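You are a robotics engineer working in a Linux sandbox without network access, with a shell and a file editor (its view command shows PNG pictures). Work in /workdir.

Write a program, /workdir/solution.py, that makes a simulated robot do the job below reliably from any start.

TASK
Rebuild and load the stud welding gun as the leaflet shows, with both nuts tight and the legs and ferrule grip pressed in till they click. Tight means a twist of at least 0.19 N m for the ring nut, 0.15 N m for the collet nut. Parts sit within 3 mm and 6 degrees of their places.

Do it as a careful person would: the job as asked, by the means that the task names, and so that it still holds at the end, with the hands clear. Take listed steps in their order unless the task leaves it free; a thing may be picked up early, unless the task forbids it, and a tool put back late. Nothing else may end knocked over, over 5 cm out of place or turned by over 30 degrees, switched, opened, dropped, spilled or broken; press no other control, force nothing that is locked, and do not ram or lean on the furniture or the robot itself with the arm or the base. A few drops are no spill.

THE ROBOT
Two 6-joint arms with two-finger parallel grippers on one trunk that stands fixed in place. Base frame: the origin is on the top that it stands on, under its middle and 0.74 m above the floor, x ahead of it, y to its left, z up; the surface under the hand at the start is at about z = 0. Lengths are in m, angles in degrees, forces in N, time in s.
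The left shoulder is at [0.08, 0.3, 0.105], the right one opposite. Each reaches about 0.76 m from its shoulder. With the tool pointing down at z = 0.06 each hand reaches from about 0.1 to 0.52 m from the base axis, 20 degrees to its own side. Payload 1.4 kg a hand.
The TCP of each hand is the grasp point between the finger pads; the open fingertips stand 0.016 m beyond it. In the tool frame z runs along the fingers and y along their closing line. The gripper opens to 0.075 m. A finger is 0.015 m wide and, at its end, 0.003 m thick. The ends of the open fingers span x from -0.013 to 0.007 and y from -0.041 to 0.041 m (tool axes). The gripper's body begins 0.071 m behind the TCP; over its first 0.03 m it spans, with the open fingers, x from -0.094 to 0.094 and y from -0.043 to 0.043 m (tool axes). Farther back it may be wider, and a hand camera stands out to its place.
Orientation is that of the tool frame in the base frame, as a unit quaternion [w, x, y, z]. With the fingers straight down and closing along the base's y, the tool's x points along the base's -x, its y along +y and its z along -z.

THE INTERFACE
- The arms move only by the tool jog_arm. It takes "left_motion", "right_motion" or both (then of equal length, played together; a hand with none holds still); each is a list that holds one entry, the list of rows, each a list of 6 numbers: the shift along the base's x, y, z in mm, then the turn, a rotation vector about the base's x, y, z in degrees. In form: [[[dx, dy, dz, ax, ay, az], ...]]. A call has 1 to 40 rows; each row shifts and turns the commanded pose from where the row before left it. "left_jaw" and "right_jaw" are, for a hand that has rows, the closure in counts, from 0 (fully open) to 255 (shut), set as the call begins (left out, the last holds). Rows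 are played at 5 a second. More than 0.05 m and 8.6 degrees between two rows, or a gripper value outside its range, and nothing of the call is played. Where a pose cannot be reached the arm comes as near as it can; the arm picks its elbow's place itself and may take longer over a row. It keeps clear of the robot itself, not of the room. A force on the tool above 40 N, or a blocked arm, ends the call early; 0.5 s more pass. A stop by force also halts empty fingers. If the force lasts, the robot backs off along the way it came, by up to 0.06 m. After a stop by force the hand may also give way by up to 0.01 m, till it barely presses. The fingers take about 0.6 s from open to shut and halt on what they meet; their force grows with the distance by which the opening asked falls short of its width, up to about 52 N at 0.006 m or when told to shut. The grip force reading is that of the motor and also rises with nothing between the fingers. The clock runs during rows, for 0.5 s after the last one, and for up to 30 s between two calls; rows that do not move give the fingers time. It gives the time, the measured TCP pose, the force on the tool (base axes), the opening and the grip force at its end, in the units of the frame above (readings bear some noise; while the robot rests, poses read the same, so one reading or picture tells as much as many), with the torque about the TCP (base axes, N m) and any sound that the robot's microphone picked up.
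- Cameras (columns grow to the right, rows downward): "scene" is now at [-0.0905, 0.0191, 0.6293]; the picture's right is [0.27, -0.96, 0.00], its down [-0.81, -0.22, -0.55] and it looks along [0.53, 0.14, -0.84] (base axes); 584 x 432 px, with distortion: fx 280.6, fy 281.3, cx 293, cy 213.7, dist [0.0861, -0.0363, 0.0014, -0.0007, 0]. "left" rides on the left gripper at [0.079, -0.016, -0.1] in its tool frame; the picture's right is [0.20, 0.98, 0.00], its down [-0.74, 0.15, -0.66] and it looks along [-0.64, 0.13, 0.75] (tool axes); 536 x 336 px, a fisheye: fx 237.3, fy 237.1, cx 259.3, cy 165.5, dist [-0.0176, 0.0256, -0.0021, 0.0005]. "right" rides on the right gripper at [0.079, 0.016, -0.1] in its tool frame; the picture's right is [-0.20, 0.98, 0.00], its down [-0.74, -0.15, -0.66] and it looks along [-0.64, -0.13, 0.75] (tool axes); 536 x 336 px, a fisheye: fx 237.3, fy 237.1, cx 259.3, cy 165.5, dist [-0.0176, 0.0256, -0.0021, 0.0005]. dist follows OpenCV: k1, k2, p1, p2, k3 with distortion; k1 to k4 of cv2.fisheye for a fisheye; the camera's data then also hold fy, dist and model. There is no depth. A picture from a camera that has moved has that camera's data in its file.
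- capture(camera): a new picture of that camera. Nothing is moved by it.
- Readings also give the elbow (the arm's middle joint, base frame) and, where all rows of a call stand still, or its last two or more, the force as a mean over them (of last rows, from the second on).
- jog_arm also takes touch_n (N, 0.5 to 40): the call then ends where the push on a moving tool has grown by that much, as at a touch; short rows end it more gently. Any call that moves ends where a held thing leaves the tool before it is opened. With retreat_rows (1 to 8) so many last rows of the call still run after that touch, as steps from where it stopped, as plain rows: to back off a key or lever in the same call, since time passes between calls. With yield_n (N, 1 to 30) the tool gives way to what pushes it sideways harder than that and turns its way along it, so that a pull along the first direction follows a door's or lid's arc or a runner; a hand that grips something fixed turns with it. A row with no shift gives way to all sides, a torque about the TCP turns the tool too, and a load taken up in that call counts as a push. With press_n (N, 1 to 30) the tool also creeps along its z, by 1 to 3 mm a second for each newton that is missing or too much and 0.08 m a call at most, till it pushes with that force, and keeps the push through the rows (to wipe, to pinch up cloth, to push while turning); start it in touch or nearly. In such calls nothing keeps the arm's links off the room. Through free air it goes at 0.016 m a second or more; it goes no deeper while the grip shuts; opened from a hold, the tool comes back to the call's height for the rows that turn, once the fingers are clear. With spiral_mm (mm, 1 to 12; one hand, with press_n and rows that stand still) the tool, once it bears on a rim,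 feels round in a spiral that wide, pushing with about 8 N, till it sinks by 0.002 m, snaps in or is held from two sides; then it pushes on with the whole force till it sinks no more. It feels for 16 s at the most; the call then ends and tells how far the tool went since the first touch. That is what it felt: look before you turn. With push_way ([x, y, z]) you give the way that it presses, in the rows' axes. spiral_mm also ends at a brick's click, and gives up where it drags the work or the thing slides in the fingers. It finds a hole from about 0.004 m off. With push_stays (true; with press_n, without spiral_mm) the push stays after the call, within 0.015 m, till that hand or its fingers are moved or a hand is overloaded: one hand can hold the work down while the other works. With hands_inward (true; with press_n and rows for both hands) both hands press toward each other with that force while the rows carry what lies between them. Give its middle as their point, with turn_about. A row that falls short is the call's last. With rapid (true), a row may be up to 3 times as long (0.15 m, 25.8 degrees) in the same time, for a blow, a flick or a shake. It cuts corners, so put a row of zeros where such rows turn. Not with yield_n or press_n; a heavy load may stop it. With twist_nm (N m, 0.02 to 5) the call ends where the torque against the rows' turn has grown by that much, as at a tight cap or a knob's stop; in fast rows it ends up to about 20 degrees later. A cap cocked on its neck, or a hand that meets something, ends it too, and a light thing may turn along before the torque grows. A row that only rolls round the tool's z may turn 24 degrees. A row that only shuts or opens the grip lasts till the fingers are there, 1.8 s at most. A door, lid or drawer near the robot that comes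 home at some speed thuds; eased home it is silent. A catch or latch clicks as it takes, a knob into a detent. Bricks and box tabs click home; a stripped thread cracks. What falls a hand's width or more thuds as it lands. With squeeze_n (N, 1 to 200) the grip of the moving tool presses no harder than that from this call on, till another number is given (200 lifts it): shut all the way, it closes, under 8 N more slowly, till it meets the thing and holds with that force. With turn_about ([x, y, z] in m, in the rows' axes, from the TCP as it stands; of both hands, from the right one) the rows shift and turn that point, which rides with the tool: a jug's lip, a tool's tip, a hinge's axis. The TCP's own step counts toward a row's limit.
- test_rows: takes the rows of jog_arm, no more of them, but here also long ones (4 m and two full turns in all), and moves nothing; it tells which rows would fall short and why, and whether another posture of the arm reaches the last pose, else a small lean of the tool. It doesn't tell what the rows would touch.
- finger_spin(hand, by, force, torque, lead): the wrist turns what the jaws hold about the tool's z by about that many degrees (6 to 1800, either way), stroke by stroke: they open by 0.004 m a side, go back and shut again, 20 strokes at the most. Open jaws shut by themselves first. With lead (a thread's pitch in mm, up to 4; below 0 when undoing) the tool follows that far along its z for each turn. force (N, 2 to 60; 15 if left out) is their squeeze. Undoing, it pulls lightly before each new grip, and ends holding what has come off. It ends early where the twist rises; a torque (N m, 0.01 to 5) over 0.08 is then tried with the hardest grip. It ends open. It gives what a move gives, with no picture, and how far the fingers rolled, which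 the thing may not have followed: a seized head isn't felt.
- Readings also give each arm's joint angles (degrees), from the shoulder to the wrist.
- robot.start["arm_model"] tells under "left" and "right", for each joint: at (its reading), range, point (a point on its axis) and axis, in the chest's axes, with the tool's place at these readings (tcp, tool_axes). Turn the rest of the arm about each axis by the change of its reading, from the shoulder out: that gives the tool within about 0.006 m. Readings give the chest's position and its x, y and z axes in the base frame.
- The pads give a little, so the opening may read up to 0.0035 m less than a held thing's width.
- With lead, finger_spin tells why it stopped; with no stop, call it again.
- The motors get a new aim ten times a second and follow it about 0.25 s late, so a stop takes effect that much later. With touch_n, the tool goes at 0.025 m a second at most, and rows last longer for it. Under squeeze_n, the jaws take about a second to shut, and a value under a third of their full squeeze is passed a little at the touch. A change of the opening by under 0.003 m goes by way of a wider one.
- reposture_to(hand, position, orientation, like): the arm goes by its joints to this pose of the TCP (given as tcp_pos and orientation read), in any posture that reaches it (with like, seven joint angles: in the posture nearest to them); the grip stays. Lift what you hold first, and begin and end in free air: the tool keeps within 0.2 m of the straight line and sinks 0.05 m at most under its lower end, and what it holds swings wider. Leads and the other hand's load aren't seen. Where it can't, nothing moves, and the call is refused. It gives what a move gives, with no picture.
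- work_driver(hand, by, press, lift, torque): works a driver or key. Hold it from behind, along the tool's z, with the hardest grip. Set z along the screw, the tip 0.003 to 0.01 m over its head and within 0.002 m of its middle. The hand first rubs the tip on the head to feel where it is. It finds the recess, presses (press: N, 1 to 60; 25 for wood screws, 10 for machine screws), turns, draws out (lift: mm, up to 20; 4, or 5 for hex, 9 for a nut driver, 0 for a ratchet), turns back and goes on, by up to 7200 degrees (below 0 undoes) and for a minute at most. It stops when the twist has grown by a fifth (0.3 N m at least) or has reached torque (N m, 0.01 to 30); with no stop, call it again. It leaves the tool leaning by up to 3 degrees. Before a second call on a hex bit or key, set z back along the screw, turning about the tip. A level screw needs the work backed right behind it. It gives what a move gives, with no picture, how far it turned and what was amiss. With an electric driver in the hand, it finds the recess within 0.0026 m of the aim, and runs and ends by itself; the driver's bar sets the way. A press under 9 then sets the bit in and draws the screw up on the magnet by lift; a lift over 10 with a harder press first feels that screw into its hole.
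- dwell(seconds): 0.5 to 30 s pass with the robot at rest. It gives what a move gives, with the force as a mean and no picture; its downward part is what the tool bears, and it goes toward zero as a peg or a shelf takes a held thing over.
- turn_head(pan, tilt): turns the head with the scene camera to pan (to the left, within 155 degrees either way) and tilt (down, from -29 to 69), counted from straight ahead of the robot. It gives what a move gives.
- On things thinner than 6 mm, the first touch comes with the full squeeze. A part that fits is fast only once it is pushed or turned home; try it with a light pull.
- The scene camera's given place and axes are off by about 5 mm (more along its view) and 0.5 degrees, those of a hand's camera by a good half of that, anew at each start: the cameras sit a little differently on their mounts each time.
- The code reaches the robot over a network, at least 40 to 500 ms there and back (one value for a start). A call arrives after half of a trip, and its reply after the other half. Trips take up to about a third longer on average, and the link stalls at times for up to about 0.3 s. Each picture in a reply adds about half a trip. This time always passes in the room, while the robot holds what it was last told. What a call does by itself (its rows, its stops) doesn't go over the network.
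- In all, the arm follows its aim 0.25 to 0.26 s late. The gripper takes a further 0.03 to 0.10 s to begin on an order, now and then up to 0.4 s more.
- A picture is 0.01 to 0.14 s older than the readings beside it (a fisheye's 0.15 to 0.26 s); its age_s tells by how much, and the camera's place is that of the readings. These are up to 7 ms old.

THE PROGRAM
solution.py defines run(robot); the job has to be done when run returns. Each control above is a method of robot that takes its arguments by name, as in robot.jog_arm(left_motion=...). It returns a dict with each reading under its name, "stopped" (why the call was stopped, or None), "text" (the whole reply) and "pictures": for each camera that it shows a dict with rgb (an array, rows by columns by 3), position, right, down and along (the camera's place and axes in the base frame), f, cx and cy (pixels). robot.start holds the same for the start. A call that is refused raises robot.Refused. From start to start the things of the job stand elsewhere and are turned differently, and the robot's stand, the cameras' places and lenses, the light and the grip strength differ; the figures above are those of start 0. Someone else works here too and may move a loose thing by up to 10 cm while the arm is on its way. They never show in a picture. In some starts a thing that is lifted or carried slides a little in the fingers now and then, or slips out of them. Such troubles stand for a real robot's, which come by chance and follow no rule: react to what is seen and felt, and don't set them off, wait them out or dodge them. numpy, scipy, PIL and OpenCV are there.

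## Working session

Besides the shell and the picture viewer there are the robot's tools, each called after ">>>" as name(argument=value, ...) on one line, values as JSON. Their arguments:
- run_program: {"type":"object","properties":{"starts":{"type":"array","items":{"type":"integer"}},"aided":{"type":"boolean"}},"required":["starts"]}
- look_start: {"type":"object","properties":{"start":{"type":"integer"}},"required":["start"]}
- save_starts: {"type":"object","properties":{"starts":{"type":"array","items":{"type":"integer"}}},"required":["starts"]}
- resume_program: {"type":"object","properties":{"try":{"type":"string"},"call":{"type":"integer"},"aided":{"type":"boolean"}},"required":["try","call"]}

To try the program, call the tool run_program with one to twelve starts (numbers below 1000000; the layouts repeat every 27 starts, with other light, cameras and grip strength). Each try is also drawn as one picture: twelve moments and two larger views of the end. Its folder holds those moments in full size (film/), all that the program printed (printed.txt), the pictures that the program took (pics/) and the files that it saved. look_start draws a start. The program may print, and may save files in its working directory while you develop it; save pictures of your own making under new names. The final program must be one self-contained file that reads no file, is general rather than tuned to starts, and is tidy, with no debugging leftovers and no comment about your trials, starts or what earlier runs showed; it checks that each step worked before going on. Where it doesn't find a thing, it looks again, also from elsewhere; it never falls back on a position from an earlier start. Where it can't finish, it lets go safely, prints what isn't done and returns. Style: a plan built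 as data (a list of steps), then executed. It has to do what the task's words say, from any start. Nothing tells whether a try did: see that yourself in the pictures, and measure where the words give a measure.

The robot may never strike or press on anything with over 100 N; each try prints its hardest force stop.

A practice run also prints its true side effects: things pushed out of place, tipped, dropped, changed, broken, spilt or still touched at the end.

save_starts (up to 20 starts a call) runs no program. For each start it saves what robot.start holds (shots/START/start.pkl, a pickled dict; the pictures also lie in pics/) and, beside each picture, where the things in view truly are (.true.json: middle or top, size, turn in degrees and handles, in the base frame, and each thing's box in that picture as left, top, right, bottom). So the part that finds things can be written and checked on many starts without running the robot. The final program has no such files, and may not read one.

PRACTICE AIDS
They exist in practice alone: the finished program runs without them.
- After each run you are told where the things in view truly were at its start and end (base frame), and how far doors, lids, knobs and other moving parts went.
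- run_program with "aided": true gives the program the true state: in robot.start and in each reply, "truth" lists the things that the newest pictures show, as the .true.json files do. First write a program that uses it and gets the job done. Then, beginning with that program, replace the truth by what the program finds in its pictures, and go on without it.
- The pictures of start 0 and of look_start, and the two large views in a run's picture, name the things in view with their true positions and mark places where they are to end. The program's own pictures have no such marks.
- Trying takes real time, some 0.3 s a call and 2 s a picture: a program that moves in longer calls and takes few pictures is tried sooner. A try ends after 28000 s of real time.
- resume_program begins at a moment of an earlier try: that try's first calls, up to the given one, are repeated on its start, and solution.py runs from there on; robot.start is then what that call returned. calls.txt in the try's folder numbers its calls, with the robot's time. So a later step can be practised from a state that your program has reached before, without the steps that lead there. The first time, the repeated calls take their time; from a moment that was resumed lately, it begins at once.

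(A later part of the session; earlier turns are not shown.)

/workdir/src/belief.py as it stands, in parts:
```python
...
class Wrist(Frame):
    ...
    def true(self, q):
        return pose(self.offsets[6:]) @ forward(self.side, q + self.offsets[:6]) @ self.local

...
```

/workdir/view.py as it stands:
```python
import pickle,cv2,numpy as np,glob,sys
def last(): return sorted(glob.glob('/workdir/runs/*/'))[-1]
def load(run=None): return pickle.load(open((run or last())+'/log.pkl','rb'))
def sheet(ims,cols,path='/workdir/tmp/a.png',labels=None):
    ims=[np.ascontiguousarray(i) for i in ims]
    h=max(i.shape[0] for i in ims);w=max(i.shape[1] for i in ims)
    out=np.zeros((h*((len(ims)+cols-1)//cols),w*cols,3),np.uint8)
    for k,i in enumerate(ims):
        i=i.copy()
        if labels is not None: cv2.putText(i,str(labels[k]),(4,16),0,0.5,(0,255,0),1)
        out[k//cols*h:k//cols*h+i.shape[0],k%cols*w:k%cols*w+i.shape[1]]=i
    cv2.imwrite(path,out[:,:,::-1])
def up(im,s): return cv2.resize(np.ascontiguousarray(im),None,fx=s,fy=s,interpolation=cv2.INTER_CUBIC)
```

```bash
cd /workdir; cat src/arm.py src/sight.py
```

```text
from things import *

# ---------------------------------------------------------------- moving the arms


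class Trouble(Exception):
    """A step did not work out; it may be tried again."""


def read_pose(reply, side):
    w, x, y, z = reply[side + "_orientation"]
    return pose(np.array(reply[side + "_tcp_pos"]) * 1000, Rotation.from_quat([x, y, z, w]).as_matrix())


def read_joints(reply, side):
    """The joint angles, sharpened with the more finely read position of the TCP."""
    a, sign = reply[side + "_joint angles"], 1 if side == "right" else -1
    q = np.array([sign * a[0], a[1], a[3] - 90, a[4] - 90, sign * (90 - a[5]), -sign * a[6]])
    J = joint_rates(side, q)[:3]
    miss = read_pose(reply, side)[:3, 3] - forward(side, q)[:3, 3]
    return q + J.T @ np.linalg.solve(J @ J.T + 2 * np.eye(3), miss)


class Arm:
    """One arm with soft, sticky joints: its aim has to lead it by the joints' friction."""

    STIFFNESS = np.array([80.0, 80, 80, 10, 10, 10]) * 1000 * RAD ** 2
    FULL_WIDTH = 75.0

    def __init__(self, rig, side, wrist):
        self.rig, self.side, self.wrist = rig, side, wrist
        self.command = read_pose(rig.reply, side)
        self.friction = np.array([0.34, 0.58, 0.58, 0.38, 0.3, 0.4])
        self.bias = np.zeros(6)
        self.load = None
        self.read(rig.reply)

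    def read(self, reply):
        self.joints = read_joints(reply, self.side)
        self.width = reply[self.side + "_width"] * 1000
        self.wrist.move(self.joints)

    @property
    def pose(self):
        return self.wrist.pose

    @property
    def aim(self):
        return inverse(self.side, self.command)

    @property
    def strain(self):
        """How far each joint is pushed back from its aim."""
        return self.aim - self.joints - self.bias

    def give(self, force, torque=(0, 0, 0), point=None):
        """The lead of the joints that makes the hand exert this force (N) and torque (N m)."""
        point = None if point is None else point - self.wrist.offsets[6:]
        rates = joint_rates(self.side, self.joints + self.wrist.offsets[:6], point)
        return rates.T @ np.concatenate([force, np.multiply(torque, 1000 * RAD)]) / self.STIFFNESS

    def play(self, aims, width=None, rest=1, **options):
        """Sends the joint aims as rows; tells whether all were played."""
        goals = [self.command]
        for aim in aims:
            goals += straight(goals[-1], forward(self.side, aim.clip(*LIMITS[self.side] + [[0.7], [-0.7]])), 45, 8)
        goals = goals[1:] + goals[-1:] * rest
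        if width is not None:
            options[self.side + "_jaw"] = round(255 * float(np.clip(1 - width / self.FULL_WIDTH, 0, 1)))
        while goals:
            batch, goals = goals[:40], goals[40:]
            rows = [[*map(float, b[:3, 3] - a[:3, 3]), *map(float, rotvec(b[:3, :3] @ a[:3, :3].T))]
                    for a, b in zip([self.command] + batch, batch)]
            reply = self.rig.call("jog_arm", **{self.side + "_motion": [rows]}, **options)
            self.command = batch[-1]
            if reply["stopped"] or any("out of reach" in key for key in reply):
                self.command = read_pose(reply, self.side)
                return False
        return True

    def follow(self, path, push=0, free=True, **options):
        """Goes through joint angles, leading each joint the way that it is about to turn."""
        start, path = self.joints, np.array(path)
        steps = np.diff(np.vstack([start, path]), axis=0)
        ways = np.sign(steps) * np.minimum(np.abs(steps) * len(path) / 0.12, 1) ** 2
        done = self.play(path + ways * self.friction + self.bias + push, **options)
        if done and free:
            miss = (path[-1] - self.joints).clip(-0.6, 0.6) * (np.abs(ways[-1]) == 1)
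            self.bias += 0.4 * miss
            self.friction = (self.friction + 0.15 * miss * ways[-1]).clip(0.15, 1.2)
        return done

    def joints_along(self, poses):
        path = self.wrist.joints_for(np.array(poses))
        if joint_room(self.side, path).min() < 0:
            raise Trouble(f"the {self.side} arm cannot reach that far")
        return path

    def glide(self, goal, mm=10.0, degrees=4.0, **options):
        """Goes straight to a true pose of the tool, so far per row."""
        return self.follow(self.joints_along(straight(self.pose, goal, mm, degrees)), **options)

    def settle(self, goal, tolerance=0.5, point=(0, 0, 0), tries=4):
        """Brings a point of the tool to where the goal has it; the wrist makes the finest steps."""
        for _ in range(tries):
            miss = apply(goal, point) - apply(self.pose, point)
            askew = norm(rotvec(inv(self.pose) @ goal))
            if norm(miss * [1, 1, 0.5]) < tolerance and askew < 0.6 + tolerance:
                return True
            step = self.joints_along([goal])[0] - self.joints
            level = joint_rates(self.side, self.joints, apply(forward(self.side, self.joints), point))[:2]
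            still = np.abs(step) < [0.25, 0.15, 0.15, 0, 0, 0.4]
            wrist = level[:, 3:5]
            step[3:5] += wrist.T @ np.linalg.solve(wrist @ wrist.T + 0.5 * np.eye(2), level @ (step * still))
            self.follow(between(self.joints, self.joints + step * ~still, 1.5))
        return False

    def relax(self, **options):
        """Takes all strain off the joints, where they are."""
        return self.play([self.joints + self.bias], **options)

    def open_to(self, width):
        self.play([], width=width, rest=2, squeeze_n=200)

    def grip(self, force):
        self.play([], width=0, rest=3, squeeze_n=force)


class Rig:
    """The robot: passes calls on, and keeps the arms' readings and what was heard."""

    def __init__(self, robot, belief):
        self.robot, self.reply, self.heard = robot, robot.start, []
        self.arms = {side: Arm(self, side, Wrist(belief, side)) for side in SIDES}

    def call(self, control, **arguments):
        try:
            self.reply = getattr(self.robot, control)(**arguments)
        except self.robot.Refused as refusal:
            raise Trouble(f"{control} was refused: {refusal}") from refusal
        for arm in self.arms.values():
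            arm.read(self.reply)
        self.heard += [str(value) for key, value in self.reply.items() if "sound" in key]
        return self.reply

    def picture(self, camera):
        return Picture(self.robot.capture(camera=camera)["pictures"][camera])
from arm import *

# ---------------------------------------------------------------- measuring in pictures

FIXED = [1e-3] * 6


def upright(mm, degrees=0.0):
    """The doubt about something that is known to stand on the table."""
    return [mm, mm, 0.15, 0.1, 0.1, max(degrees, 1e-3)]


class Body(Frame):
    """A rigid thing with a known shape; it counts only once it has been found."""

    def __init__(self, belief, name, shape, T=None):
        super().__init__(belief, np.eye(4) if T is None else T, FIXED)
        self.name, self.shape, self.found = name, shape, T is not None
        corners = np.concatenate([solid.corners for solid in shape])
        self.low, self.high = corners.min(0), corners.max(0)
        self.middle, self.radius = (self.low + self.high) / 2, norm(self.high - self.low) / 2

    def put(self, T, sigma, parent=None):
        super().put(T, sigma, parent)
        self.found = True

    def distance(self, points):
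        local = apply(inv(self.pose), points)
        gaps = np.linalg.norm(np.maximum(np.maximum(self.low - local, local - self.high), 0), axis=1)
        near = np.flatnonzero(gaps < 90)
        gaps[near] = np.min([solid.distance(local[near]) for solid in self.shape], axis=0)
        return gaps


class View:
    """One picture, and the measuring of bodies by their edges in it."""

    def __init__(self, world, name, picture):
        self.world, self.name, self.picture = world, name, picture
        self.camera = world.cameras[name]
        self.hands = {side: hand_shape(side, arm.width) for side, arm in world.arms.items()}
        self.balls = np.concatenate([np.concatenate(arm_balls(arm.wrist, arm.joints)[:6])
                                     for side, arm in world.arms.items() if side != name])

    def in_front(self, body=None):
        """All shapes that may hide the body, with their poses in the camera."""
        back = inv(self.camera.pose)
        others = [other for other in self.world.bodies if other.found and other is not body]
        if body is not None:
            middle = apply(back @ body.pose, body.middle)
            ray, reach = unit(middle), norm(middle) + body.radius

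            def crosses(other):
                centre = apply(back @ other.pose, other.middle)
                return norm(centre - ray * np.clip(centre @ ray, 0, reach)) < other.radius + body.radius

            others = filter(crosses, others)
        return ([(other.shape, back @ other.pose) for other in others]
                + [(shape, back @ self.world.arms[side].pose) for side, shape in self.hands.items()]
                + [([Balls(self.balls)], back)])

    def fit(self, shape, predicted, doubt, covers):
        """The pose near the predicted one that lays the shape on the picture's edges."""
        outline = Outline(self.picture, shape, predicted, covers)
        if len(outline) < 12:
            return None
        T, flow = predicted, outline.flow(predicted)
        if np.einsum("nij,jk,nik->", flow, doubt, flow) / len(outline) > 1:
            T = predicted @ twist(outline.search(predicted, doubt)[0])
        for i, blur in enumerate((1.5, 1.2, 1.0, 0.8, 0.8)):
            if i % 2 == 0 and T is not predicted:
                outline = Outline(self.picture, shape, T, covers)
                if len(outline) < 12:
                    return None
            weights, values, trust = outline.equations(T, blur)
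            values = values + weights @ untwist(inv(predicted) @ T)
            error = doubt @ weights.T @ np.linalg.solve(weights @ doubt @ weights.T + np.eye(6), values)
            T = predicted @ twist(error)
        return Fit(T, weights, values, trust, outline)

    def find(self, body, extra=0):
        T = self.world.belief.relative(self.camera, body)[0]
        return self.fit(body.shape, T, self.world.belief.doubt(self.camera, body) + extra, self.in_front(body))

    def measure(self, body, least=0.42):
        """Sharpens the belief with the body's edges; tells whether it was seen where expected."""
        fit = self.find(body) if body.found else None
        if fit is None or fit.trust < least:
            return False
        self.world.belief.fuse(self.camera, body, fit.weights, fit.values)
        return True

    def measure_fingers(self):
        belief, wrist = self.world.belief, self.camera.parent
        fit = self.fit(self.hands[self.name], inv(self.camera.local), belief.doubt(self.camera, wrist), [])
        if fit is not None and fit.trust > 0.3:
            belief.fuse(self.camera, wrist, fit.weights, fit.values)


@dataclass
class Fit:
    pose: np.ndarray
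    weights: np.ndarray
    values: np.ndarray
    trust: float
    outline: Outline


def arm_balls(wrist, q, tool_balls=None):
    """For each link, and for the tool, its balls in the base frame at joint angles (..., 6)."""
    poses = link_poses(wrist.side, q + wrist.offsets[:6])
    groups = []
    for i, balls in enumerate([*LINK_BALLS, *([] if tool_balls is None else [tool_balls])]):
        balls, T = np.asarray(balls, float), poses[..., i, :, :]
        centres = balls[:, :3] @ np.swapaxes(T[..., :3, :3], -1, -2) + T[..., None, :3, 3] + wrist.offsets[6:]
        groups.append(np.concatenate([centres, np.broadcast_to(balls[:, 3:], centres.shape[:-1] + (1,))], -1))
    return groups
```

```bash
cd /workdir; cat src/space.py src/world.py src/grasps.py src/handling.py
```

```text
from sight import *

# ---------------------------------------------------------------- keeping clear


def ball_gaps(a, b):
    """The smallest gap between the balls a (n, i, 4) and b (n or 1, j, 4)."""
    squares = ((a[..., :3] ** 2).sum(-1)[:, :, None] + (b[..., :3] ** 2).sum(-1)[:, None]
               - 2 * a[..., :3] @ np.swapaxes(b[..., :3], 1, 2))
    return (np.sqrt(squares.clip(0)) - a[:, :, None, 3] - b[:, None, :, 3]).min((1, 2))


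def load_balls(body, T):
    """Balls that enclose a body held at T in the tool."""
    size = body.high - body.low
    axis = int(size.argmax())
    radius = np.sort(size)[1] / 2
    steps = np.linspace(radius * 0.6, size[axis] - radius * 0.6, int(size[axis] / radius)) - size[axis] / 2
    centres = body.middle + steps[:, None] * np.eye(3)[axis]
    return np.column_stack([apply(T, centres), np.full(len(steps), radius * 1.1)])


class Space:
    """The room that one arm has, with its fingers open so wide and a load in them."""

    BULK = 9
    KEEP_OUT = box((-48, 48), (-106, 106), (0, 55))

    def __init__(self, world, arm, width, load=None, ignore=(), alone=False):
        self.arm = arm
        self.tool = hand_balls(arm.side, width)
        if load is not None:
            self.tool = np.vstack([self.tool, load_balls(*load)])
        self.bodies = [body for body in world.bodies
                       if body.found and body not in ignore and not isinstance(body.parent, Wrist)]
        other = world.other(arm)
        groups = arm_balls(other.wrist, other.joints, hand_balls(other.side, other.width))
        self.other = np.concatenate(groups[:1] if alone else [*groups[:6], groups[6][:25]])[None]
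        self.tips = None if alone else np.append(other.pose[:3, 3], 25 + other.width / 2)[None, None]

    def gaps(self, q):
        """For joint angles (n, 6): the gap of the fingers and load, that of all else, and the lowest height."""
        groups = arm_balls(self.arm.wrist, np.nan_to_num(q), self.tool)
        balls = np.concatenate(groups[1:], 1)
        flat = balls.reshape(-1, 4)
        near = (np.min([body.distance(flat[:, :3]) for body in self.bodies], 0) - flat[:, 3]).reshape(len(q), -1)
        fine = slice(balls.shape[1] - len(self.tool) + self.BULK, None)
        hand = np.concatenate(groups[3:], 1)
        heights = hand[..., 2] - hand[..., 3]
        bulk = hand[:, :hand.shape[1] - len(self.tool) + self.BULK]
        feet = np.min([self.KEEP_OUT.distance(bulk[..., :3].reshape(-1, 3) - SHOULDER[side] * [1, 1, 0])
                       for side in SIDES], 0).reshape(len(q), -1) - bulk[..., 3]
        rest = [near[:, :fine.start].min(1), heights[:, :bulk.shape[1]].min(1), feet.min(1) + 10,
                ball_gaps(hand, np.concatenate(groups[:2], 1)) + 8, ball_gaps(balls, self.other) - 15,
                joint_room(self.arm.side, q) * 8]
        if self.tips is not None:
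            rest.append(ball_gaps(balls, self.tips) - 10)
        return near[:, fine].min(1), np.min(rest, 0), heights.min(1)

    def room(self, q, floor=45):
        """The gap on the way: that to anything, or to what may stand unseen on the table."""
        fine, rest, lowest = self.gaps(q)
        return np.minimum(np.minimum(fine, rest), lowest - floor)

    def path(self, goal, wanted):
        """Joint angles that lead from where the arm is to the goal, or None."""
        ends = np.array([self.arm.joints, goal])
        scale = np.array([1.0, 1, 1, 0.6, 0.45, 0.25])
        spare = self.room(ends) - 2

        def free(a, b):
            q = np.array(between(a, b, 1.6 / scale))
            away = np.linalg.norm((q[:, None] - ends) * scale, axis=2)
            needed = np.minimum(wanted, (spare + 0.7 * away).min(1))
            return all((self.room(q[i]) >= needed[i]).all() for i in (slice(len(q) // 2 % 5, None, 5), slice(None)))

        def grow(tree, target):
            nodes, parents = tree
            i = int(np.linalg.norm((np.array(nodes) - target) * scale, axis=1).argmin())
            for q in between(nodes[i], target, 14 / scale):
                if not free(nodes[i], q):
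                    return None
                nodes.append(q)
                parents.append(i)
                i = len(nodes) - 1
            return i

        def branch(tree, i):
            return [tree[0][i]] + (branch(tree, tree[1][i]) if i else [])

        if free(*ends):
            return list(ends)
        rng = np.random.default_rng(1)
        trees = ([ends[0]], [0]), ([ends[1]], [0])
        for turn in range(600):
            a, b = trees[turn % 2], trees[1 - turn % 2]
            share = rng.uniform()
            target = share * ends[0] + (1 - share) * ends[1] + rng.normal(size=6) * (10 + turn / 15) * [1, 1, 1, 1, .5, .5]
            size = len(a[0])
            grow(a, target.clip(*LIMITS[self.arm.side]))
            met = grow(b, a[0][-1]) if len(a[0]) > size else None
            if met is not None:
                way = branch(a, len(a[0]) - 1)[::-1] + branch(b, met)[1:]
                return self.shortened(way[::-1] if turn % 2 else way, free)
        return None

    @staticmethod
    def shortened(way, free):
        short = [0]
        while short[-1] < len(way) - 1:
            short.append(next(j for j in range(len(way) - 1, short[-1], -1)
                              if j == short[-1] + 1 or free(way[short[-1]], way[j])))
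        return [way[i] for i in short]


def paced(side, corners):
    """Rows of joint angles along a path's legs, slower where each leg begins and ends."""
    rows = []
    for a, b in zip(corners, corners[1:]):
        poses = forward(side, np.linspace(a, b, 9))
        length = np.linalg.norm(np.diff(poses[:, :3, 3], axis=0), axis=1).sum()
        turn = sum(norm(rotvec(inv(A) @ B)) for A, B in zip(poses, poses[1:]))
        t = np.array(between(0.0, 1.0, 1 / max(length / 26, turn / 5.5, np.abs(b - a).max() / 6, 2)))
        rows += list(a + (b - a) * (t - 0.11 * np.sin(2 * np.pi * t))[:, None])
    return rows
from space import *

# ---------------------------------------------------------------- the bench and what stands on it


@dataclass
class Kind:
    """A kind of part, and how it is held: across width, with the fingertips so high over its foot."""
    shape: list
    width: float
    tip: float
    period: float = 0
    steepest: float = 35


KINDS = {
    "plunge spring": Kind(SPRING, 17.5, 12),
    "gun piston": Kind(PISTON, 17.7, 42, period=90),
    "ring nut": Kind(RING_NUT, 47.5, 3.5),
    "dust bellows": Kind(BELLOWS, 30, 5),
    "stud collet": Kind(COLLET, 11.6, 25),
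    "collet nut": Kind(COLLET_NUT, 26.4, 3.5),
    "long weld stud": Kind(STUD, 7.4, 36, steepest=55),
    "first gun leg": Kind(LEG, 9.8, 82, steepest=55),
    "second gun leg": Kind(LEG, 9.8, 82, steepest=55),
    "foot plate": Kind(FOOT_PLATE, 39.8, 2, period=180),
    "ferrule grip": Kind(GRIP, 30.4, 11.5),
    "ceramic ferrule": Kind(FERRULE, 16.8, 8),
}
IN_RACK = {"long weld stud": (0, 0, 4), "first gun leg": (0, -50, 4), "second gun leg": (0, -100, 4)}


class World:
    def __init__(self, robot):
        self.belief = Belief()
        self.rig = Rig(robot, self.belief)
        self.arms = self.rig.arms
        pictures = {name: Picture(data) for name, data in robot.start["pictures"].items()}
        self.cameras = {"scene": Frame(self.belief, pictures["scene"].given, [4, 4, 6, 0.45, 0.45, 0.45])}
        for side, arm in self.arms.items():
            mount = inv(read_pose(robot.start, side)) @ pictures[side].given
            self.cameras[side] = Frame(self.belief, mount, [2, 2, 3.5, 0.3, 0.3, 0.3], arm.wrist)
        self.gun, self.rack, self.leaflet, self.wall = (
            Body(self.belief, *entry) for entry in
            (("gun body", GUN), ("rack", RACK), ("leaflet", LEAFLET), ("wall", BACK_WALL)))
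        self.parts = {name: Body(self.belief, name, kind.shape) for name, kind in KINDS.items()}
        own = [Body(self.belief, "mast", MAST, np.eye(4))]
        own += [Body(self.belief, "arm foot", ARM_FOOT, pose(SHOULDER[side] * [1, 1, 0])) for side in SIDES]
        self.bodies = [self.gun, self.rack, self.leaflet, self.wall, *own, *self.parts.values()]
        self.first_views = {name: View(self, name, picture) for name, picture in pictures.items()}
        for side in SIDES:
            self.first_views[side].measure_fingers()

    def other(self, arm):
        return self.arms[SIDES[arm.side == "left"]]

    def look(self, camera):
        """Takes a picture and finds the camera's true place from the fixtures that it shows."""
        view = View(self, camera, self.rig.picture(camera))
        if camera in SIDES:
            view.measure_fingers()
        for fixture in sorted((self.gun, self.rack), key=lambda body: norm(body.position - view.camera.position)):
            view.measure(fixture)
        return view
from world import *

# ---------------------------------------------------------------- choosing how to hold a part

HOVER = 62


def holding(foot, tip, yaw, pitch):
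    """The tool's pose for an upright part that stands at foot, the fingertips being tip over it."""
    R = pointing(yaw, pitch)
    on_axis = R @ (1.5 + 4.3 * np.clip(pitch / 22, -1, 1), 0, 15.6 - max(pitch - 30, 0) * 0.15)
    lowest = min((R @ (x, 0, 15.6))[2] for x in (-4.5, 7.5))
    return pose(foot + [-on_axis[0], -on_axis[1], tip - lowest], R)


def outward(arm, point):
    return bearing(point - SHOULDER[arm.side])


@dataclass
class Hold:
    """One way to carry a part: the arm, its pitch, and its yaws at taking and at leaving the part."""
    cost: float
    arm: Arm
    pitch: float
    take: float
    leave: float


def column_costs(space, foot, tip, yaws, pitch, rise):
    """What it costs to have the hand anywhere from a holding pose to rise above it, for each yaw."""
    lifts = np.linspace(0, rise, 4)
    poses = np.array([holding(foot, tip, yaw, pitch) for yaw in yaws])[:, None].repeat(len(lifts), 1)
    poses[..., 2, 3] += lifts
    q = space.arm.wrist.joints_for(poses)
    costs = np.full(len(yaws), np.inf)
    reached = joint_room(space.arm.side, q).min(1) > 1.8
    if reached.any():
        fine, rest, _ = (gap.reshape(-1, len(lifts)).min(1) for gap in space.gaps(q[reached].reshape(-1, 6)))
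        costs[reached] = np.where((fine > 1) & (rest > 5), 20 / (fine + 1).clip(1) + 120 / (rest + 2).clip(1), np.inf)
    return costs + (wrap(yaws - outward(space.arm, foot)) / 45) ** 2


def ways_to_hold(world, part, goal, rise, arms, pitches=None):
    """The ways to take an upright part and bring it to the pose goal from rise above it, best first."""
    kind, holds = KINDS[part.name], []
    for arm in arms:
        taking = Space(world, arm, kind.width + 12, ignore=[part], alone=True)
        leaving = Space(world, arm, kind.width + 7, ignore=[part], alone=True)
        takes = outward(arm, part.position) + np.arange(-100, 101, 10.0)
        turn = bearing(goal[:, 0]) - bearing(part.pose[:, 0])
        if kind.period == 180:
            takes = takes[np.abs(wrap(takes - bearing(part.pose[:, 0]), 180)) < 33]
        for pitch in pitches or np.arange(0, kind.steepest + 1, 5):
            first = column_costs(taking, part.position, kind.tip, takes, pitch, part.high[2] - kind.tip + 25)
            if not np.isfinite(first).any():
                continue
            if kind.period:
                pairs = [(i, takes[i] + turn + k) for i in np.flatnonzero(np.isfinite(first))
                         for k in np.arange(0, 360, kind.period)]
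            else:
                pairs = [(int(first.argmin()), yaw) for yaw in outward(arm, goal[:3, 3]) + np.arange(-100, 101, 10.0)]
            chosen, leaves = (np.array(column) for column in zip(*pairs))
            total = first[chosen] + column_costs(leaving, goal[:3, 3], kind.tip, leaves, pitch, rise)
            best = int(total.argmin())
            if np.isfinite(total[best]):
                holds.append(Hold(total[best] + ((pitch - 10) / 14) ** 2, arm, pitch, takes[chosen[best]], leaves[best]))
    return sorted(holds, key=lambda hold: hold.cost)
from grasps import *

# ---------------------------------------------------------------- taking and leaving parts


def travel(world, arm, goal, width=None):
    """Takes the arm, with its load, clear of everything to a true pose of the tool."""
    q = arm.joints_along([goal])[0]
    load = None if arm.load is None else (arm.load, arm.load.local)
    space = Space(world, arm, max(arm.width, width or 0), load)
    unsure = np.sqrt(np.trace(world.belief.doubt(None, arm.wrist)[:3, :3]))
    way = space.path(q, 22 + unsure) or space.path(q, 10 + unsure / 2)
    if way is None:
        raise Trouble(f"no free way for the {arm.side} arm")
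    options = {} if width is None else dict(width=width, squeeze_n=200)
    if not arm.follow(paced(arm.side, way), **options):
        raise Trouble(f"the {arm.side} arm was stopped on its way")


def grasp_frame(part):
    """The middle of the fingers' contact, with y along their closing line, in the frame of a held part."""
    return pose((0, 0, (KINDS[part.name].tip + part.high[2]) / 2), part.local[:3, :3].T)


def close_on(world, arm, part, force=30):
    arm.grip(force)
    part.ride(arm.wrist)
    arm.load = part
    part.loosen([0.4, 3, 0.4, 2, 1.0, 2], grasp_frame(part))
    centre_in_fingers(part)


def centre_in_fingers(part):
    """Takes in that flat pads hold a round part midway between them, with its axis along their faces."""
    at = apply(part.local, grasp_frame(part)[:3, 3])
    axis = part.local[:3, 2]
    centred = shifted(turned(part.local, np.cross(axis, axis * [1, 0, 1]) / RAD, at), [0, -at[1], 0])
    part.tie(part.parent, centred, [1e3, 0.15, 1e3, 0.3, 1e3, 0.3], grasp_frame(part))


def take(world, part, hold):
    arm, kind = hold.arm, KINDS[part.name]
    take_turn = hold.take - bearing(part.pose[:, 0])

    def grasp(lift=0.0):
        yaw = bearing(part.pose[:, 0]) + take_turn if kind.period == 180 else hold.take
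        return holding(part.position + lift * UP, kind.tip, yaw, hold.pitch)

    clear = part.high[2] - kind.tip
    travel(world, arm, grasp(clear + 25), kind.width + 12)
    if not world.look(arm.side).measure(part):
        raise Trouble(f"the {part.name} is not where it was")
    arm.glide(grasp(clear + 5), 6)
    world.look(arm.side).measure(part)
    arm.settle(grasp(clear + 5), 1.2)
    arm.glide(grasp(1), 3)
    world.look(arm.side).measure(part)
    arm.settle(grasp(), 0.6)
    close_on(world, arm, part)
    arm.glide(shifted(arm.pose, (20 + 18 * (part.name in IN_RACK)) * UP), 4)
    world.look(arm.side).measure(part)


def tool_for(part, goal):
    """The pose of the tool that brings the held part to the goal."""
    if not KINDS[part.name].period:
        goal = turned(goal, UP * wrap(bearing(part.pose[:, 0]) - bearing(goal[:, 0])), goal[:3, 3])
    return goal @ inv(part.local)
```

```bash
cd /workdir; cat tmp/harness.py tmp/devworld.py tmp/show.py; cat runs/011_start14/printed.txt | head -60; cat runs/011_start14/calls.txt | cut -c1-120 | head -80; ls runs
```

```text
import sys,pickle,traceback,time,os
sys.path[:0]=['/workdir','/workdir/src','/workdir/tmp']
from devworld import *
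import sight
np.set_printoptions(precision=2,suppress=True,linewidth=170)
LOG=[];STATE=dict(calls=0,tag='',truth=None,t=0)
class Spy:
    def __init__(s,robot): s._r=robot;s.Refused=robot.Refused;s.start=robot.start;STATE['truth']=robot.start.get('truth')
    def __getattr__(s,k):
        def f(**kw):
            STATE['calls']+=1;r=getattr(s._r,k)(**kw)
            if r.get('truth'): STATE['truth']=r['truth']
            STATE['t']=r.get('time_s',STATE['t'])
            extra={k:v for k,v in r.items() if not any(x in k for x in ('tcp_pos','orientation','_force','mean force','torque','_width','joint angles','elbow','chest','head pan','time_s','text','pictures','truth','stopped','joints allow','stops so far','taken'))}
            if extra or r.get('stopped'): print('  !',STATE['calls'],k,r.get('stopped') or '',extra)
            return r
        return f
def hook(View):
    _init=View.__init__;_fit=View.fit;_find=View.find
    def init(s,world,name,picture):
        _init(s,world,name,picture)
        s.rec=dict(rgb=picture.rgb,data=(picture.given,picture.f,picture.c,picture.k,picture.fisheye),cam=name,tag=STATE['tag'],call=STATE['calls'],fits=[],t=STATE['t'],truth=STATE['truth'],
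            joints={k:a.joints for k,a in world.arms.items()},width={k:a.width for k,a in world.arms.items()},view=s);LOG.append(s.rec)
        if len(LOG)>1: freeze(LOG[-2])
    def fit(s,shape,predicted,doubt,covers):
        f=_fit(s,shape,predicted,doubt,covers)
        if f is not None: s.rec['fits'].append((getattr(s,'who','fingers'),f.trust,f.outline.project(f.pose)[0],untwist(inv(predicted)@f.pose),f.pose))
        s.who='fingers';freeze(s.rec,True);return f
    def find(s,body,*a,**k): s.who=body.name;return _find(s,body,*a,**k)
    View.__init__,View.fit,View.find=init,fit,find
def freeze(rec,keep=False):
    v=rec.get('view')
    if v is None: return
    if keep or 'camT' not in rec:
        rec['camT']=v.camera.pose;rec['mount']=v.camera.local;rec['poses']={b.name:b.pose for b in v.world.bodies if b.found};rec['wrists']={k:a.pose for k,a in v.world.arms.items()}
        rec['parents']={b.name:getattr(b.parent,'side',getattr(b.parent,'name',None)) for b in v.world.bodies if b.found}
hook(sight.View)
def truths(things):
    T={}
    for t in things:
        n=t['name']
        if n in T: n+='2'
        T[n]=pose([t['centre'][0]*1000,t['centre'][1]*1000,t['foot_top_z'][0]*1000],rot_z(t['yaw']))
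    return T
def told(name):
    return [(t['centre'],t['foot_top_z'],t['tilt'],t['yaw']) for t in STATE['truth'] or [] if t['name'] in name]
def checkpoint(w,name,extra=None):
    r=w.rig.robot;w.rig.robot=None;fv=w.first_views;w.first_views=None;rep=w.rig.reply;w.rig.reply={k:v for k,v in rep.items() if k!='pictures'}
    pickle.dump((w,STATE['calls'],extra),open(f'cp_{name}.pkl','wb'));w.rig.robot=r;w.first_views=fv;print('== checkpoint',name,'call',STATE['calls'],'t',STATE['t'])
def restore(robot,path):
    w,STATE['calls'],extra=pickle.load(open(path,'rb'));w.rig.robot=Spy(robot);return w,extra
def guarded(f):
    def run(robot):
        t=time.time()
        try: f(robot)
        except Exception: print(traceback.format_exc()[-1200:])
        for r in LOG: freeze(r);r.pop('view',None)
        pickle.dump(LOG,open('log.pkl','wb'));print('real %.0f s cpu %.0f s'%(time.time()-t,time.process_time()))
    return run
def tag(t): STATE['tag']=t
from grasps import *
import dev
NAMES={'first gun leg':'gun leg','second gun leg':'gun leg2'}
class Fake:
    Refused=ValueError
    def __init__(s,start): s.start=start
def seed(w,T,noise=2):
    rng=np.random.default_rng(0);n=lambda T,a=1:T@twist(np.r_[rng.normal(size=2)*noise,0,0,0,rng.normal()*a*(noise>0)])
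    w.gun.put(n(T['gun'],.5),upright(4,1.5));w.rack.put(n(T['rack'],.5),upright(4,1.5));w.leaflet.put(T['leaflet'],upright(4,1));w.wall.put(T['gun']@pose([447,0,0]),FIXED)
    for name,b in w.parts.items():
        if name in IN_RACK: b.put(pose(IN_RACK[name]),[.5,.5,.3,1,1,1e-3],w.rack)
        else:
            if name in T: b.put(n(T[name],2),upright(4,5 if KINDS[name].period else 0))
import sys
from dev import *
def pic(r):
    p=Picture.__new__(Picture);p.rgb=r['rgb'];p.fisheye=r['data'][4];return p
def full(r):
    g,f,c,k,fe=r['data'];return Picture(dict(right=g[:3,0],down=g[:3,1],along=g[:3,2],position=g[:3,3]/1000,rgb=r['rgb'],f=f[0],fy=f[1],cx=c[0],cy=c[1],dist=k[:5 if not fe else 4],model='fisheye' if fe else None))
def show(L,idx,cols=3,half=(100,75),out=600,dots=True,centre=None,path='/workdir/tmp/a.png'):
    ims=[]
    for i in idx:
        r=L[i];pts=[f[2] for f in r['fits'] if f[0]!='fingers'] if dots else []
        if r['cam']=='scene': im=overlay(pic(r),pts,centre=(292,216),half=(292,292*half[1]/half[0]),out=out,gain=1.3)
        else: im=overlay(pic(r),pts,centre=centre or (268,135),half=half,out=out,gain=1.3)
        ims.append(im)
    sheet(ims,cols,path,labels=['%d %s %s'%(i,L[i]['cam'],L[i]['tag']) for i in idx])
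def table(L,idx=None):
    for i in idx or range(len(L)):
        r=L[i];print(i,r['cam'],r['tag'],r['call'],' '.join('%s:%.2f%s'%(f[0].split()[-1][:6],f[1],np.round(f[3],1).tolist() if f[0]!='fingers' and '-v' in sys.argv else '') for f in r['fits']))
if __name__=='__main__':
    a=[x for x in sys.argv[1:] if x[0]!='-'];run=glob.glob('/workdir/runs/%s*'%a[0])[0] if a and a[0]!='last' else None;L=load(run)
    idx=[j for x in a[1:] for j in (range(int(x.split(':')[0]),min(len(L),int(x.split(':')[1]))) if ':' in x else [int(x)])]
    if '-t' in sys.argv or not idx: table(L,idx)
    if idx: show(L,idx,dots='-n' not in sys.argv,**(dict(half=(260,165),out=620,centre=(260,166)) if '-w' in sys.argv else {}))
scene True True
right False True
left True False
plunge spring 10 -32.44671328658119 -36.35954232491838
  ! 3 pictures  {'taken': ''}
  ! 5 pictures  {'taken': ''}
  ! 8 pictures  {'taken': ''}
  ! 14 pictures  {'taken': ''}
 taken 16.8 [   7.24    0.18   29.24 -162.25  -67.54   13.61] [([0.152, 0.123, 0.032], [0.021, 0.044], 1, 105.0)]
  ! 16 pictures  {'taken': ''}
 hover [ -0.49  -0.27 138.11  -1.06   0.22  98.65] [0.24 0.32 0.41 0.41 0.36 0.31] [([0.33, 0.099, 0.149], [0.138, 0.161], 2, 101.0)]
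 settle True
  ! 19 pictures  {'taken': ''}
 hover [ -0.33  -0.39 127.91   0.15   0.29  98.67] [0.22 0.28 0.37 0.36 0.31 0.31] [([0.33, 0.099, 0.139], [0.127, 0.151], 3, 101.0)]
 settle True
  ! 21 pictures  {'taken': ''}
 hover [  0.37  -0.2  128.66  -0.09   0.05  98.69] [0.2  0.26 0.35 0.33 0.28 0.31] [([0.331, 0.099, 0.14], [0.128, 0.151], 3, 101.0)]
 lowered to 115 [  0.1    0.29 114.11   0.12   0.11  98.74] F [1.8, -0.9, 1.7] [-0.06 -0.68  0.48 -0.38  0.02  0.01]
  ! 23 pictures  {'taken': ''}
   seen [  0.06   0.01 114.09   0.08   0.11  98.74] [([0.33, 0.1, 0.125], [0.114, 0.137], 3, 101.0)]
  ! 27 pictures  {'taken': ''}
 left [([0.329, 0.101, 0.101], [0.09, 0.112], 0, 92.0)]
== checkpoint spring call 27 t 43.7
gun piston 20 42.23655672975843 356.077610903449
  ! 29 pictures  {'taken': ''}
  ! 31 pictures  {'taken': ''}
  ! 33 pictures  {'taken': ''}
  ! 36 pictures  {'taken': ''}
 taken 17.3 [  20.11    0.21   55.47  113.43 -119.59  -19.18] [([0.224, 0.307, 0.047], [0.018, 0.076], 0, -44.0)]
  ! 38 pictures  {'taken': ''}
 hover [ -1.07   1.38 137.26   1.01  -0.24 -90.76] [0.11 0.28 0.32 0.3  0.11 0.25] [([0.33, 0.101, 0.165], [0.136, 0.194], 0, -90.0)]
 settle True
  ! 42 pictures  {'taken': ''}
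 hover [ -0.8   -1.06 128.45  -0.32   0.05 -90.31] [0.09 0.24 0.28 0.26 0.09 0.23] [([0.33, 0.099, 0.157], [0.128, 0.186], 1, -90.0)]
 settle False
  ! 47 pictures  {'taken': ''}
 hover [ -0.24  -0.59 128.16  -0.21   0.06 -90.22] [0.08 0.22 0.25 0.24 0.08 0.22] [([0.331, 0.1, 0.157], [0.127, 0.186], 1, -90.0)]
 lowered to 119 [  0.34   0.12 116.58  -0.18   0.43 -90.01] F [1.1, -1.0, -0.3] [-0.13 -0.86  0.58 -0.34  0.5   0.54]
  ! 49 pictures  {'taken': ''}
   seen [ -0.11  -0.5  116.44  -0.28   0.43 -90.05] [([0.331, 0.1, 0.145], [0.116, 0.174], 1, -89.0)]
 lowered to 113 [ -0.43  -0.19 112.73  -0.23   0.24 -90.16] F [1.9, -2.3, 3.2] [-0.11 -0.67  0.84 -0.61  0.6   0.25]
  ! 51 pictures  {'taken': ''}
   seen [ -0.29   0.01 112.61  -0.14   0.26 -90.11] [([0.331, 0.1, 0.141], [0.112, 0.17], 1, -89.0)]
 lowered to 108 [ -0.08   0.12 112.19  -0.09  -0.1  -90.08] F [1.1, -1.1, 3.4] [-0.1  -0.5   1.63 -1.25  0.49  0.57]
  ! 53 pictures  {'taken': ''}
   seen [ -0.04   0.04 112.35  -0.05  -0.15 -90.08] [([0.331, 0.1, 0.141], [0.112, 0.17], 1, -89.0)]
 lowered to 104 [ -0.    -0.05 111.92   0.04  -1.16 -89.99] F [1.0, -1.6, 6.1] [-0.07  0.47  1.26 -0.91  0.3   0.38]
  ! 55 pictures  {'taken': ''}
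   seen [  0.13  -0.07 112.24   0.07  -1.17 -90.03] [([0.33, 0.101, 0.141], [0.112, 0.17], 1, -89.0)]
 lowered to 100 [  0.25  -0.27 111.71   0.12  -1.42 -90.15] F [-1.2, -0.1, 8.2] [-0.06  1.45  1.99 -1.46  0.26  0.3 ]
  ! 57 pictures  {'taken': ''}
   seen [  0.34  -0.22 112.04   0.1   -1.45 -90.11] [([0.33, 0.101, 0.141], [0.112, 0.17], 1, -89.0)]
 lowered to 96 [  1.28  -0.77 111.92   0.2   -2.28 -90.09] F [-1.1, -0.7, 11.3] [-0.12  1.99  2.23 -1.48  0.39  0.6 ]
  ! 59 pictures  {'taken': ''}
   seen [  0.96  -0.46 112.     0.21  -2.19 -90.07] [([0.33, 0.1, 0.141], [0.112, 0.17], 1, -89.0)]
  ! 63 pictures  {'taken': ''}
 left [([0.33, 0.1, 0.141], [0.112, 0.17], 0, -90.0)]
== checkpoint piston call 63 t 96.2
real 60 s cpu 4 s
1 4.2 s jog_arm
2 8.7 s jog_arm
3 9.1 s capture
4 11.1 s jog_arm
5 11.4 s capture
6 12.8 s jog_arm
7 14.8 s jog_arm
8 15.2 s capture
9 16.6 s jog_arm
10 17.9 s jog_arm
11 19.1 s jog_arm
12 21.4 s jog_arm
13 23.4 s jog_arm
14 23.7 s capture
15 29.9 s jog_arm
16 30.2 s capture
17 31.8 s jog_arm
18 33.0 s jog_arm
19 33.3 s capture
20 34.8 s jog_arm
21 35.1 s capture
22 38.5 s jog_arm
23 38.8 s capture
24 40.3 s jog_arm
25 41.7 s jog_arm
26 43.7 s jog_arm
27 44.1 s capture
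28 49.2 s jog_arm
29 49.6 s capture
30 51.7 s jog_arm
31 52.1 s capture
32 54.7 s jog_arm
33 55.0 s capture
34 57.3 s jog_arm
35 59.3 s jog_arm
36 59.7 s capture
37 63.5 s jog_arm
38 63.9 s capture
39 65.7 s jog_arm
40 66.9 s jog_arm
41 68.1 s jog_arm
42 68.4 s capture
43 69.9 s jog_arm
44 71.1 s jog_arm
45 72.3 s jog_arm
46 73.6 s jog_arm
47 73.9 s capture
48 76.5 s jog_arm
49 76.9 s capture
50 78.8 s jog_arm
51 79.1 s capture
52 81.1 s jog_arm
53 81.5 s capture
54 84.0 s jog_arm
55 84.3 s capture
56 87.5 s jog_arm
57 87.8 s capture
58 91.2 s jog_arm
59 91.5 s capture
60 93.0 s jog_arm
61 94.2 s jog_arm
62 96.2 s jog_arm
63 96.5 s capture
002_start1
004_start16
005_start6
006_start14
007_start4
008_start0
009_start0
010_start0
011_start14
```

```bash
cd /workdir; cat shots/14/*scene*.true.json 2>/dev/null | head -c 3000; ls shots/14 shots/14/*; ls pics start0 start0/pics
```

```text
shots/14/start.pkl

shots/14:
pics
start.pkl

shots/14/pics:
000_left.json
000_left.png
000_left.true.json
000_right.json
000_right.png
000_right.true.json
000_scene.json
000_scene.png
000_scene.true.json
pics:

start0:
pics

start0/pics:
000_left.json
000_left.png
000_right.json
000_right.png
000_scene.json
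000_scene.png
```

View /workdir/start0/pics/000_scene.png

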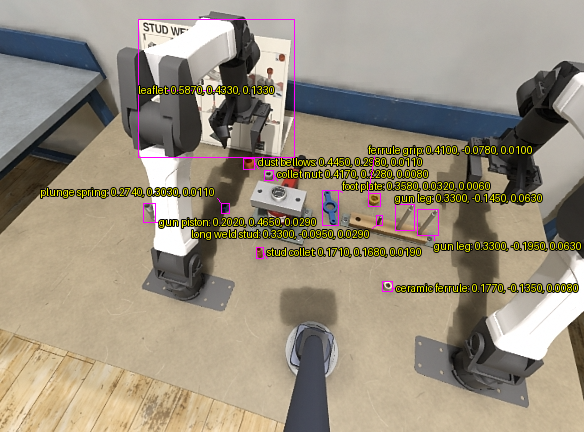

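```bash
cd /workdir; python3 -c "
import json
d=json.load(open('shots/14/pics/000_scene.true.json'))
for t in (d if isinstance(d,list) else d.get('things',d)): print(t)
" | cut -c1-400; cat dev.py; ls runs/002_start1 runs/002_start1/pics | head -40
```

```text
{'name': 'plunge spring', 'centre': [0.152, 0.125, 0.011], 'size': [0.018, 0.018, 0.022], 'yaw': 104.0, 'tilt': 0, 'foot_top_z': [0.0, 0.022], 'box': [242, 288, 250, 297]}
{'name': 'gun piston', 'centre': [0.226, 0.306, 0.029], 'size': [0.02, 0.02, 0.058], 'yaw': -44.0, 'tilt': 0, 'foot_top_z': [0.0, 0.058], 'box': [174, 255, 190, 271]}
{'name': 'dust bellows', 'centre': [0.328, 0.258, 0.011], 'size': [0.03, 0.029, 0.021], 'yaw': -129.0, 'tilt': 0, 'foot_top_z': [0.0, 0.021], 'box': [204, 229, 216, 241]}
{'name': 'stud collet', 'centre': [0.329, -0.117, 0.019], 'size': [0.012, 0.012, 0.038], 'yaw': -42.0, 'tilt': 0, 'foot_top_z': [0.0, 0.038], 'box': [331, 229, 337, 240]}
{'name': 'long weld stud', 'centre': [0.38, -0.145, 0.029], 'size': [0.008, 0.008, 0.05], 'yaw': -90.0, 'tilt': 0, 'foot_top_z': [0.004, 0.055], 'box': [340, 214, 344, 222]}
{'name': 'foot plate', 'centre': [0.232, -0.088, 0.006], 'size': [0.11, 0.04, 0.011], 'yaw': -7.0, 'tilt': 0, 'foot_top_z': [0.0, 0.011], 'box': [319, 248, 334, 285]}
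{'name': 'ceramic ferrule', 'centre': [0.185, -0.023, 0.008], 'size': [0.017, 0.016, 0.016], 'yaw': -165.0, 'tilt': 0, 'foot_top_z': [0.0, 0.016], 'box': [299, 277, 306, 285]}
{'name': 'ring nut', 'centre': [0.24, 0.252, 0.008], 'size': [0.048, 0.048, 0.016], 'yaw': -91.0, 'tilt': 0, 'foot_top_z': [0.0, 0.016], 'box': [196, 253, 215, 271]}
{'name': 'collet nut', 'centre': [0.232, 0.466, 0.008], 'size': [0.027, 0.026, 0.016], 'yaw': 163.0, 'tilt': 0, 'foot_top_z': [0.0, 0.016]}
{'name': 'gun leg', 'centre': [0.38, -0.195, 0.063], 'size': [0.01, 0.01, 0.118], 'yaw': -90.0, 'tilt': 0, 'foot_top_z': [0.004, 0.122], 'box': [355, 199, 366, 223]}
{'name': 'gun leg', 'centre': [0.38, -0.245, 0.063], 'size': [0.01, 0.01, 0.118], 'yaw': -90.0, 'tilt': 0, 'foot_top_z': [0.004, 0.122], 'box': [372, 199, 384, 223]}
{'name': 'ferrule grip', 'centre': [0.3, -0.347, 0.01], 'size': [0.031, 0.029, 0.02], 'yaw': -8.0, 'tilt': 0, 'foot_top_z': [0.0, 0.02], 'box': [407, 240, 420, 252]}
{'name': 'leaflet', 'centre': [0.556, 0.392, 0.133], 'size': [0.42, 0.193, 0.265], 'yaw': -75.0, 'tilt': 0, 'foot_top_z': [0.0, 0.265], 'box': [73, 94, 249, 210]}
import sys,json,pickle,glob
sys.path.insert(0,'/workdir/src');sys.path.insert(0,'/workdir')
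from geo import *
from view import *
np.set_printoptions(precision=2,suppress=True,linewidth=170)
def truth(s): 
    T={}
    for t in json.load(open(f'/workdir/shots/{s}/pics/000_scene.true.json'))['things']:
        n=t['name']
        if n in T: n+='2'
        T[n]=pose([t['centre'][0]*1000,t['centre'][1]*1000,t['foot_top_z'][0]*1000],rot_z(t['yaw']))
    st=T['long weld stud'];T['rack']=pose(st[:3,3]*[1,1,0],st[:3,:3]@rot_z(90));T['gun']=T['rack']@pose([-50,245,0])
    return T
def start(s): return pickle.load(open(f'/workdir/shots/{s}/start.pkl','rb'))
def overlay(pic,pts,scale=4,centre=None,half=None,out=None,flip=None,gain=1):
    allp=np.concatenate([p for p in pts if len(p)]) if centre is None else None
    if centre is None:
        lo,hi=allp.min(0),allp.max(0);centre=(lo+hi)/2;half=(hi-lo).max()/2*1.1+6
    if np.isscalar(half): half=(half,half)
    if out is not None: scale=out/(2*half[0])
    W,H=int(2*half[0]*scale),int(2*half[1]*scale);s=-scale if (pic.fisheye if flip is None else flip) else scale
    M=np.array([[s,0,W/2-s*centre[0]],[0,s,H/2-s*centre[1]]])
    im=cv2.warpAffine(pic.rgb,M,(W,H),flags=cv2.INTER_CUBIC)
    if gain!=1: im=(255*(im/255.)**(1/gain)).astype(np.uint8)
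    cols=[(0,255,0),(255,0,255),(0,255,255),(255,255,0),(255,0,0)]
    for k,p in enumerate(pts):
        for u in (p@M[:,:2].T+M[:,2] if len(p) else []):
            cv2.circle(im,(int(u[0]*16),int(u[1]*16)),14,cols[k%5],-1,cv2.LINE_AA,4)
    return im
def fit6(pic,shape,T,bodies=(),prior=None,spreads=(5,4,3,2,1.5,1,.8,.7),spacing=2):
    T0=T;L=np.diag(1/np.array(prior if prior is not None else [20,20,20,6,6,6.])**2)
    for k,s in enumerate(spreads):
        if k%2==0: o=Outline(pic,shape,T,bodies,spacing)
        if len(o)<5: return T,0,o
        for _ in range(2):
            u,n=o.project(T);J=o.jacobian(T,u,n);r,w=o.match(u,n,s);W=w/(s*s)
            d=np.linalg.solve(J.T@(J*W[:,None])+L,J.T@(W*r)-L@untwist(inv(T0)@T));T=T@twist(d)
    return T,w.mean(),o
def slide(pic,o,T,reach=30):
    u,n=o.project(T);g=cv2.GaussianBlur(pic.tones,(0,0),0.9)
    gx=cv2.Sobel(g,cv2.CV_32F,1,0)/8;gy=cv2.Sobel(g,cv2.CV_32F,0,1)/8
    xx,xy,yy=(gx*gx).sum(2),(gx*gy).sum(2),(gy*gy).sum(2);F=np.dstack([xx-yy,2*xy])/(xx+yy+16)[...,None]
    S=np.stack(np.meshgrid(*[np.arange(-reach,reach+1.)]*2),-1).reshape(-1,2)
    v=pic.sample(u[:,None]+S,F);sc=(v[...,0]*(n[:,0]**2-n[:,1]**2)[:,None]+v[...,1]*(2*n[:,0]*n[:,1])[:,None]).mean(0)
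    b=S[sc.argmax()];c=u.mean(0);r0,r1=pic.ray(c),pic.ray(c+b)
    return pose(R=rot(np.cross(r0,r1)/RAD))@T,sc.max()
runs/002_start1:
pics

runs/002_start1/pics:
000_left.json
000_left.png
000_right.json
000_right.png
000_scene.json
000_scene.png
```

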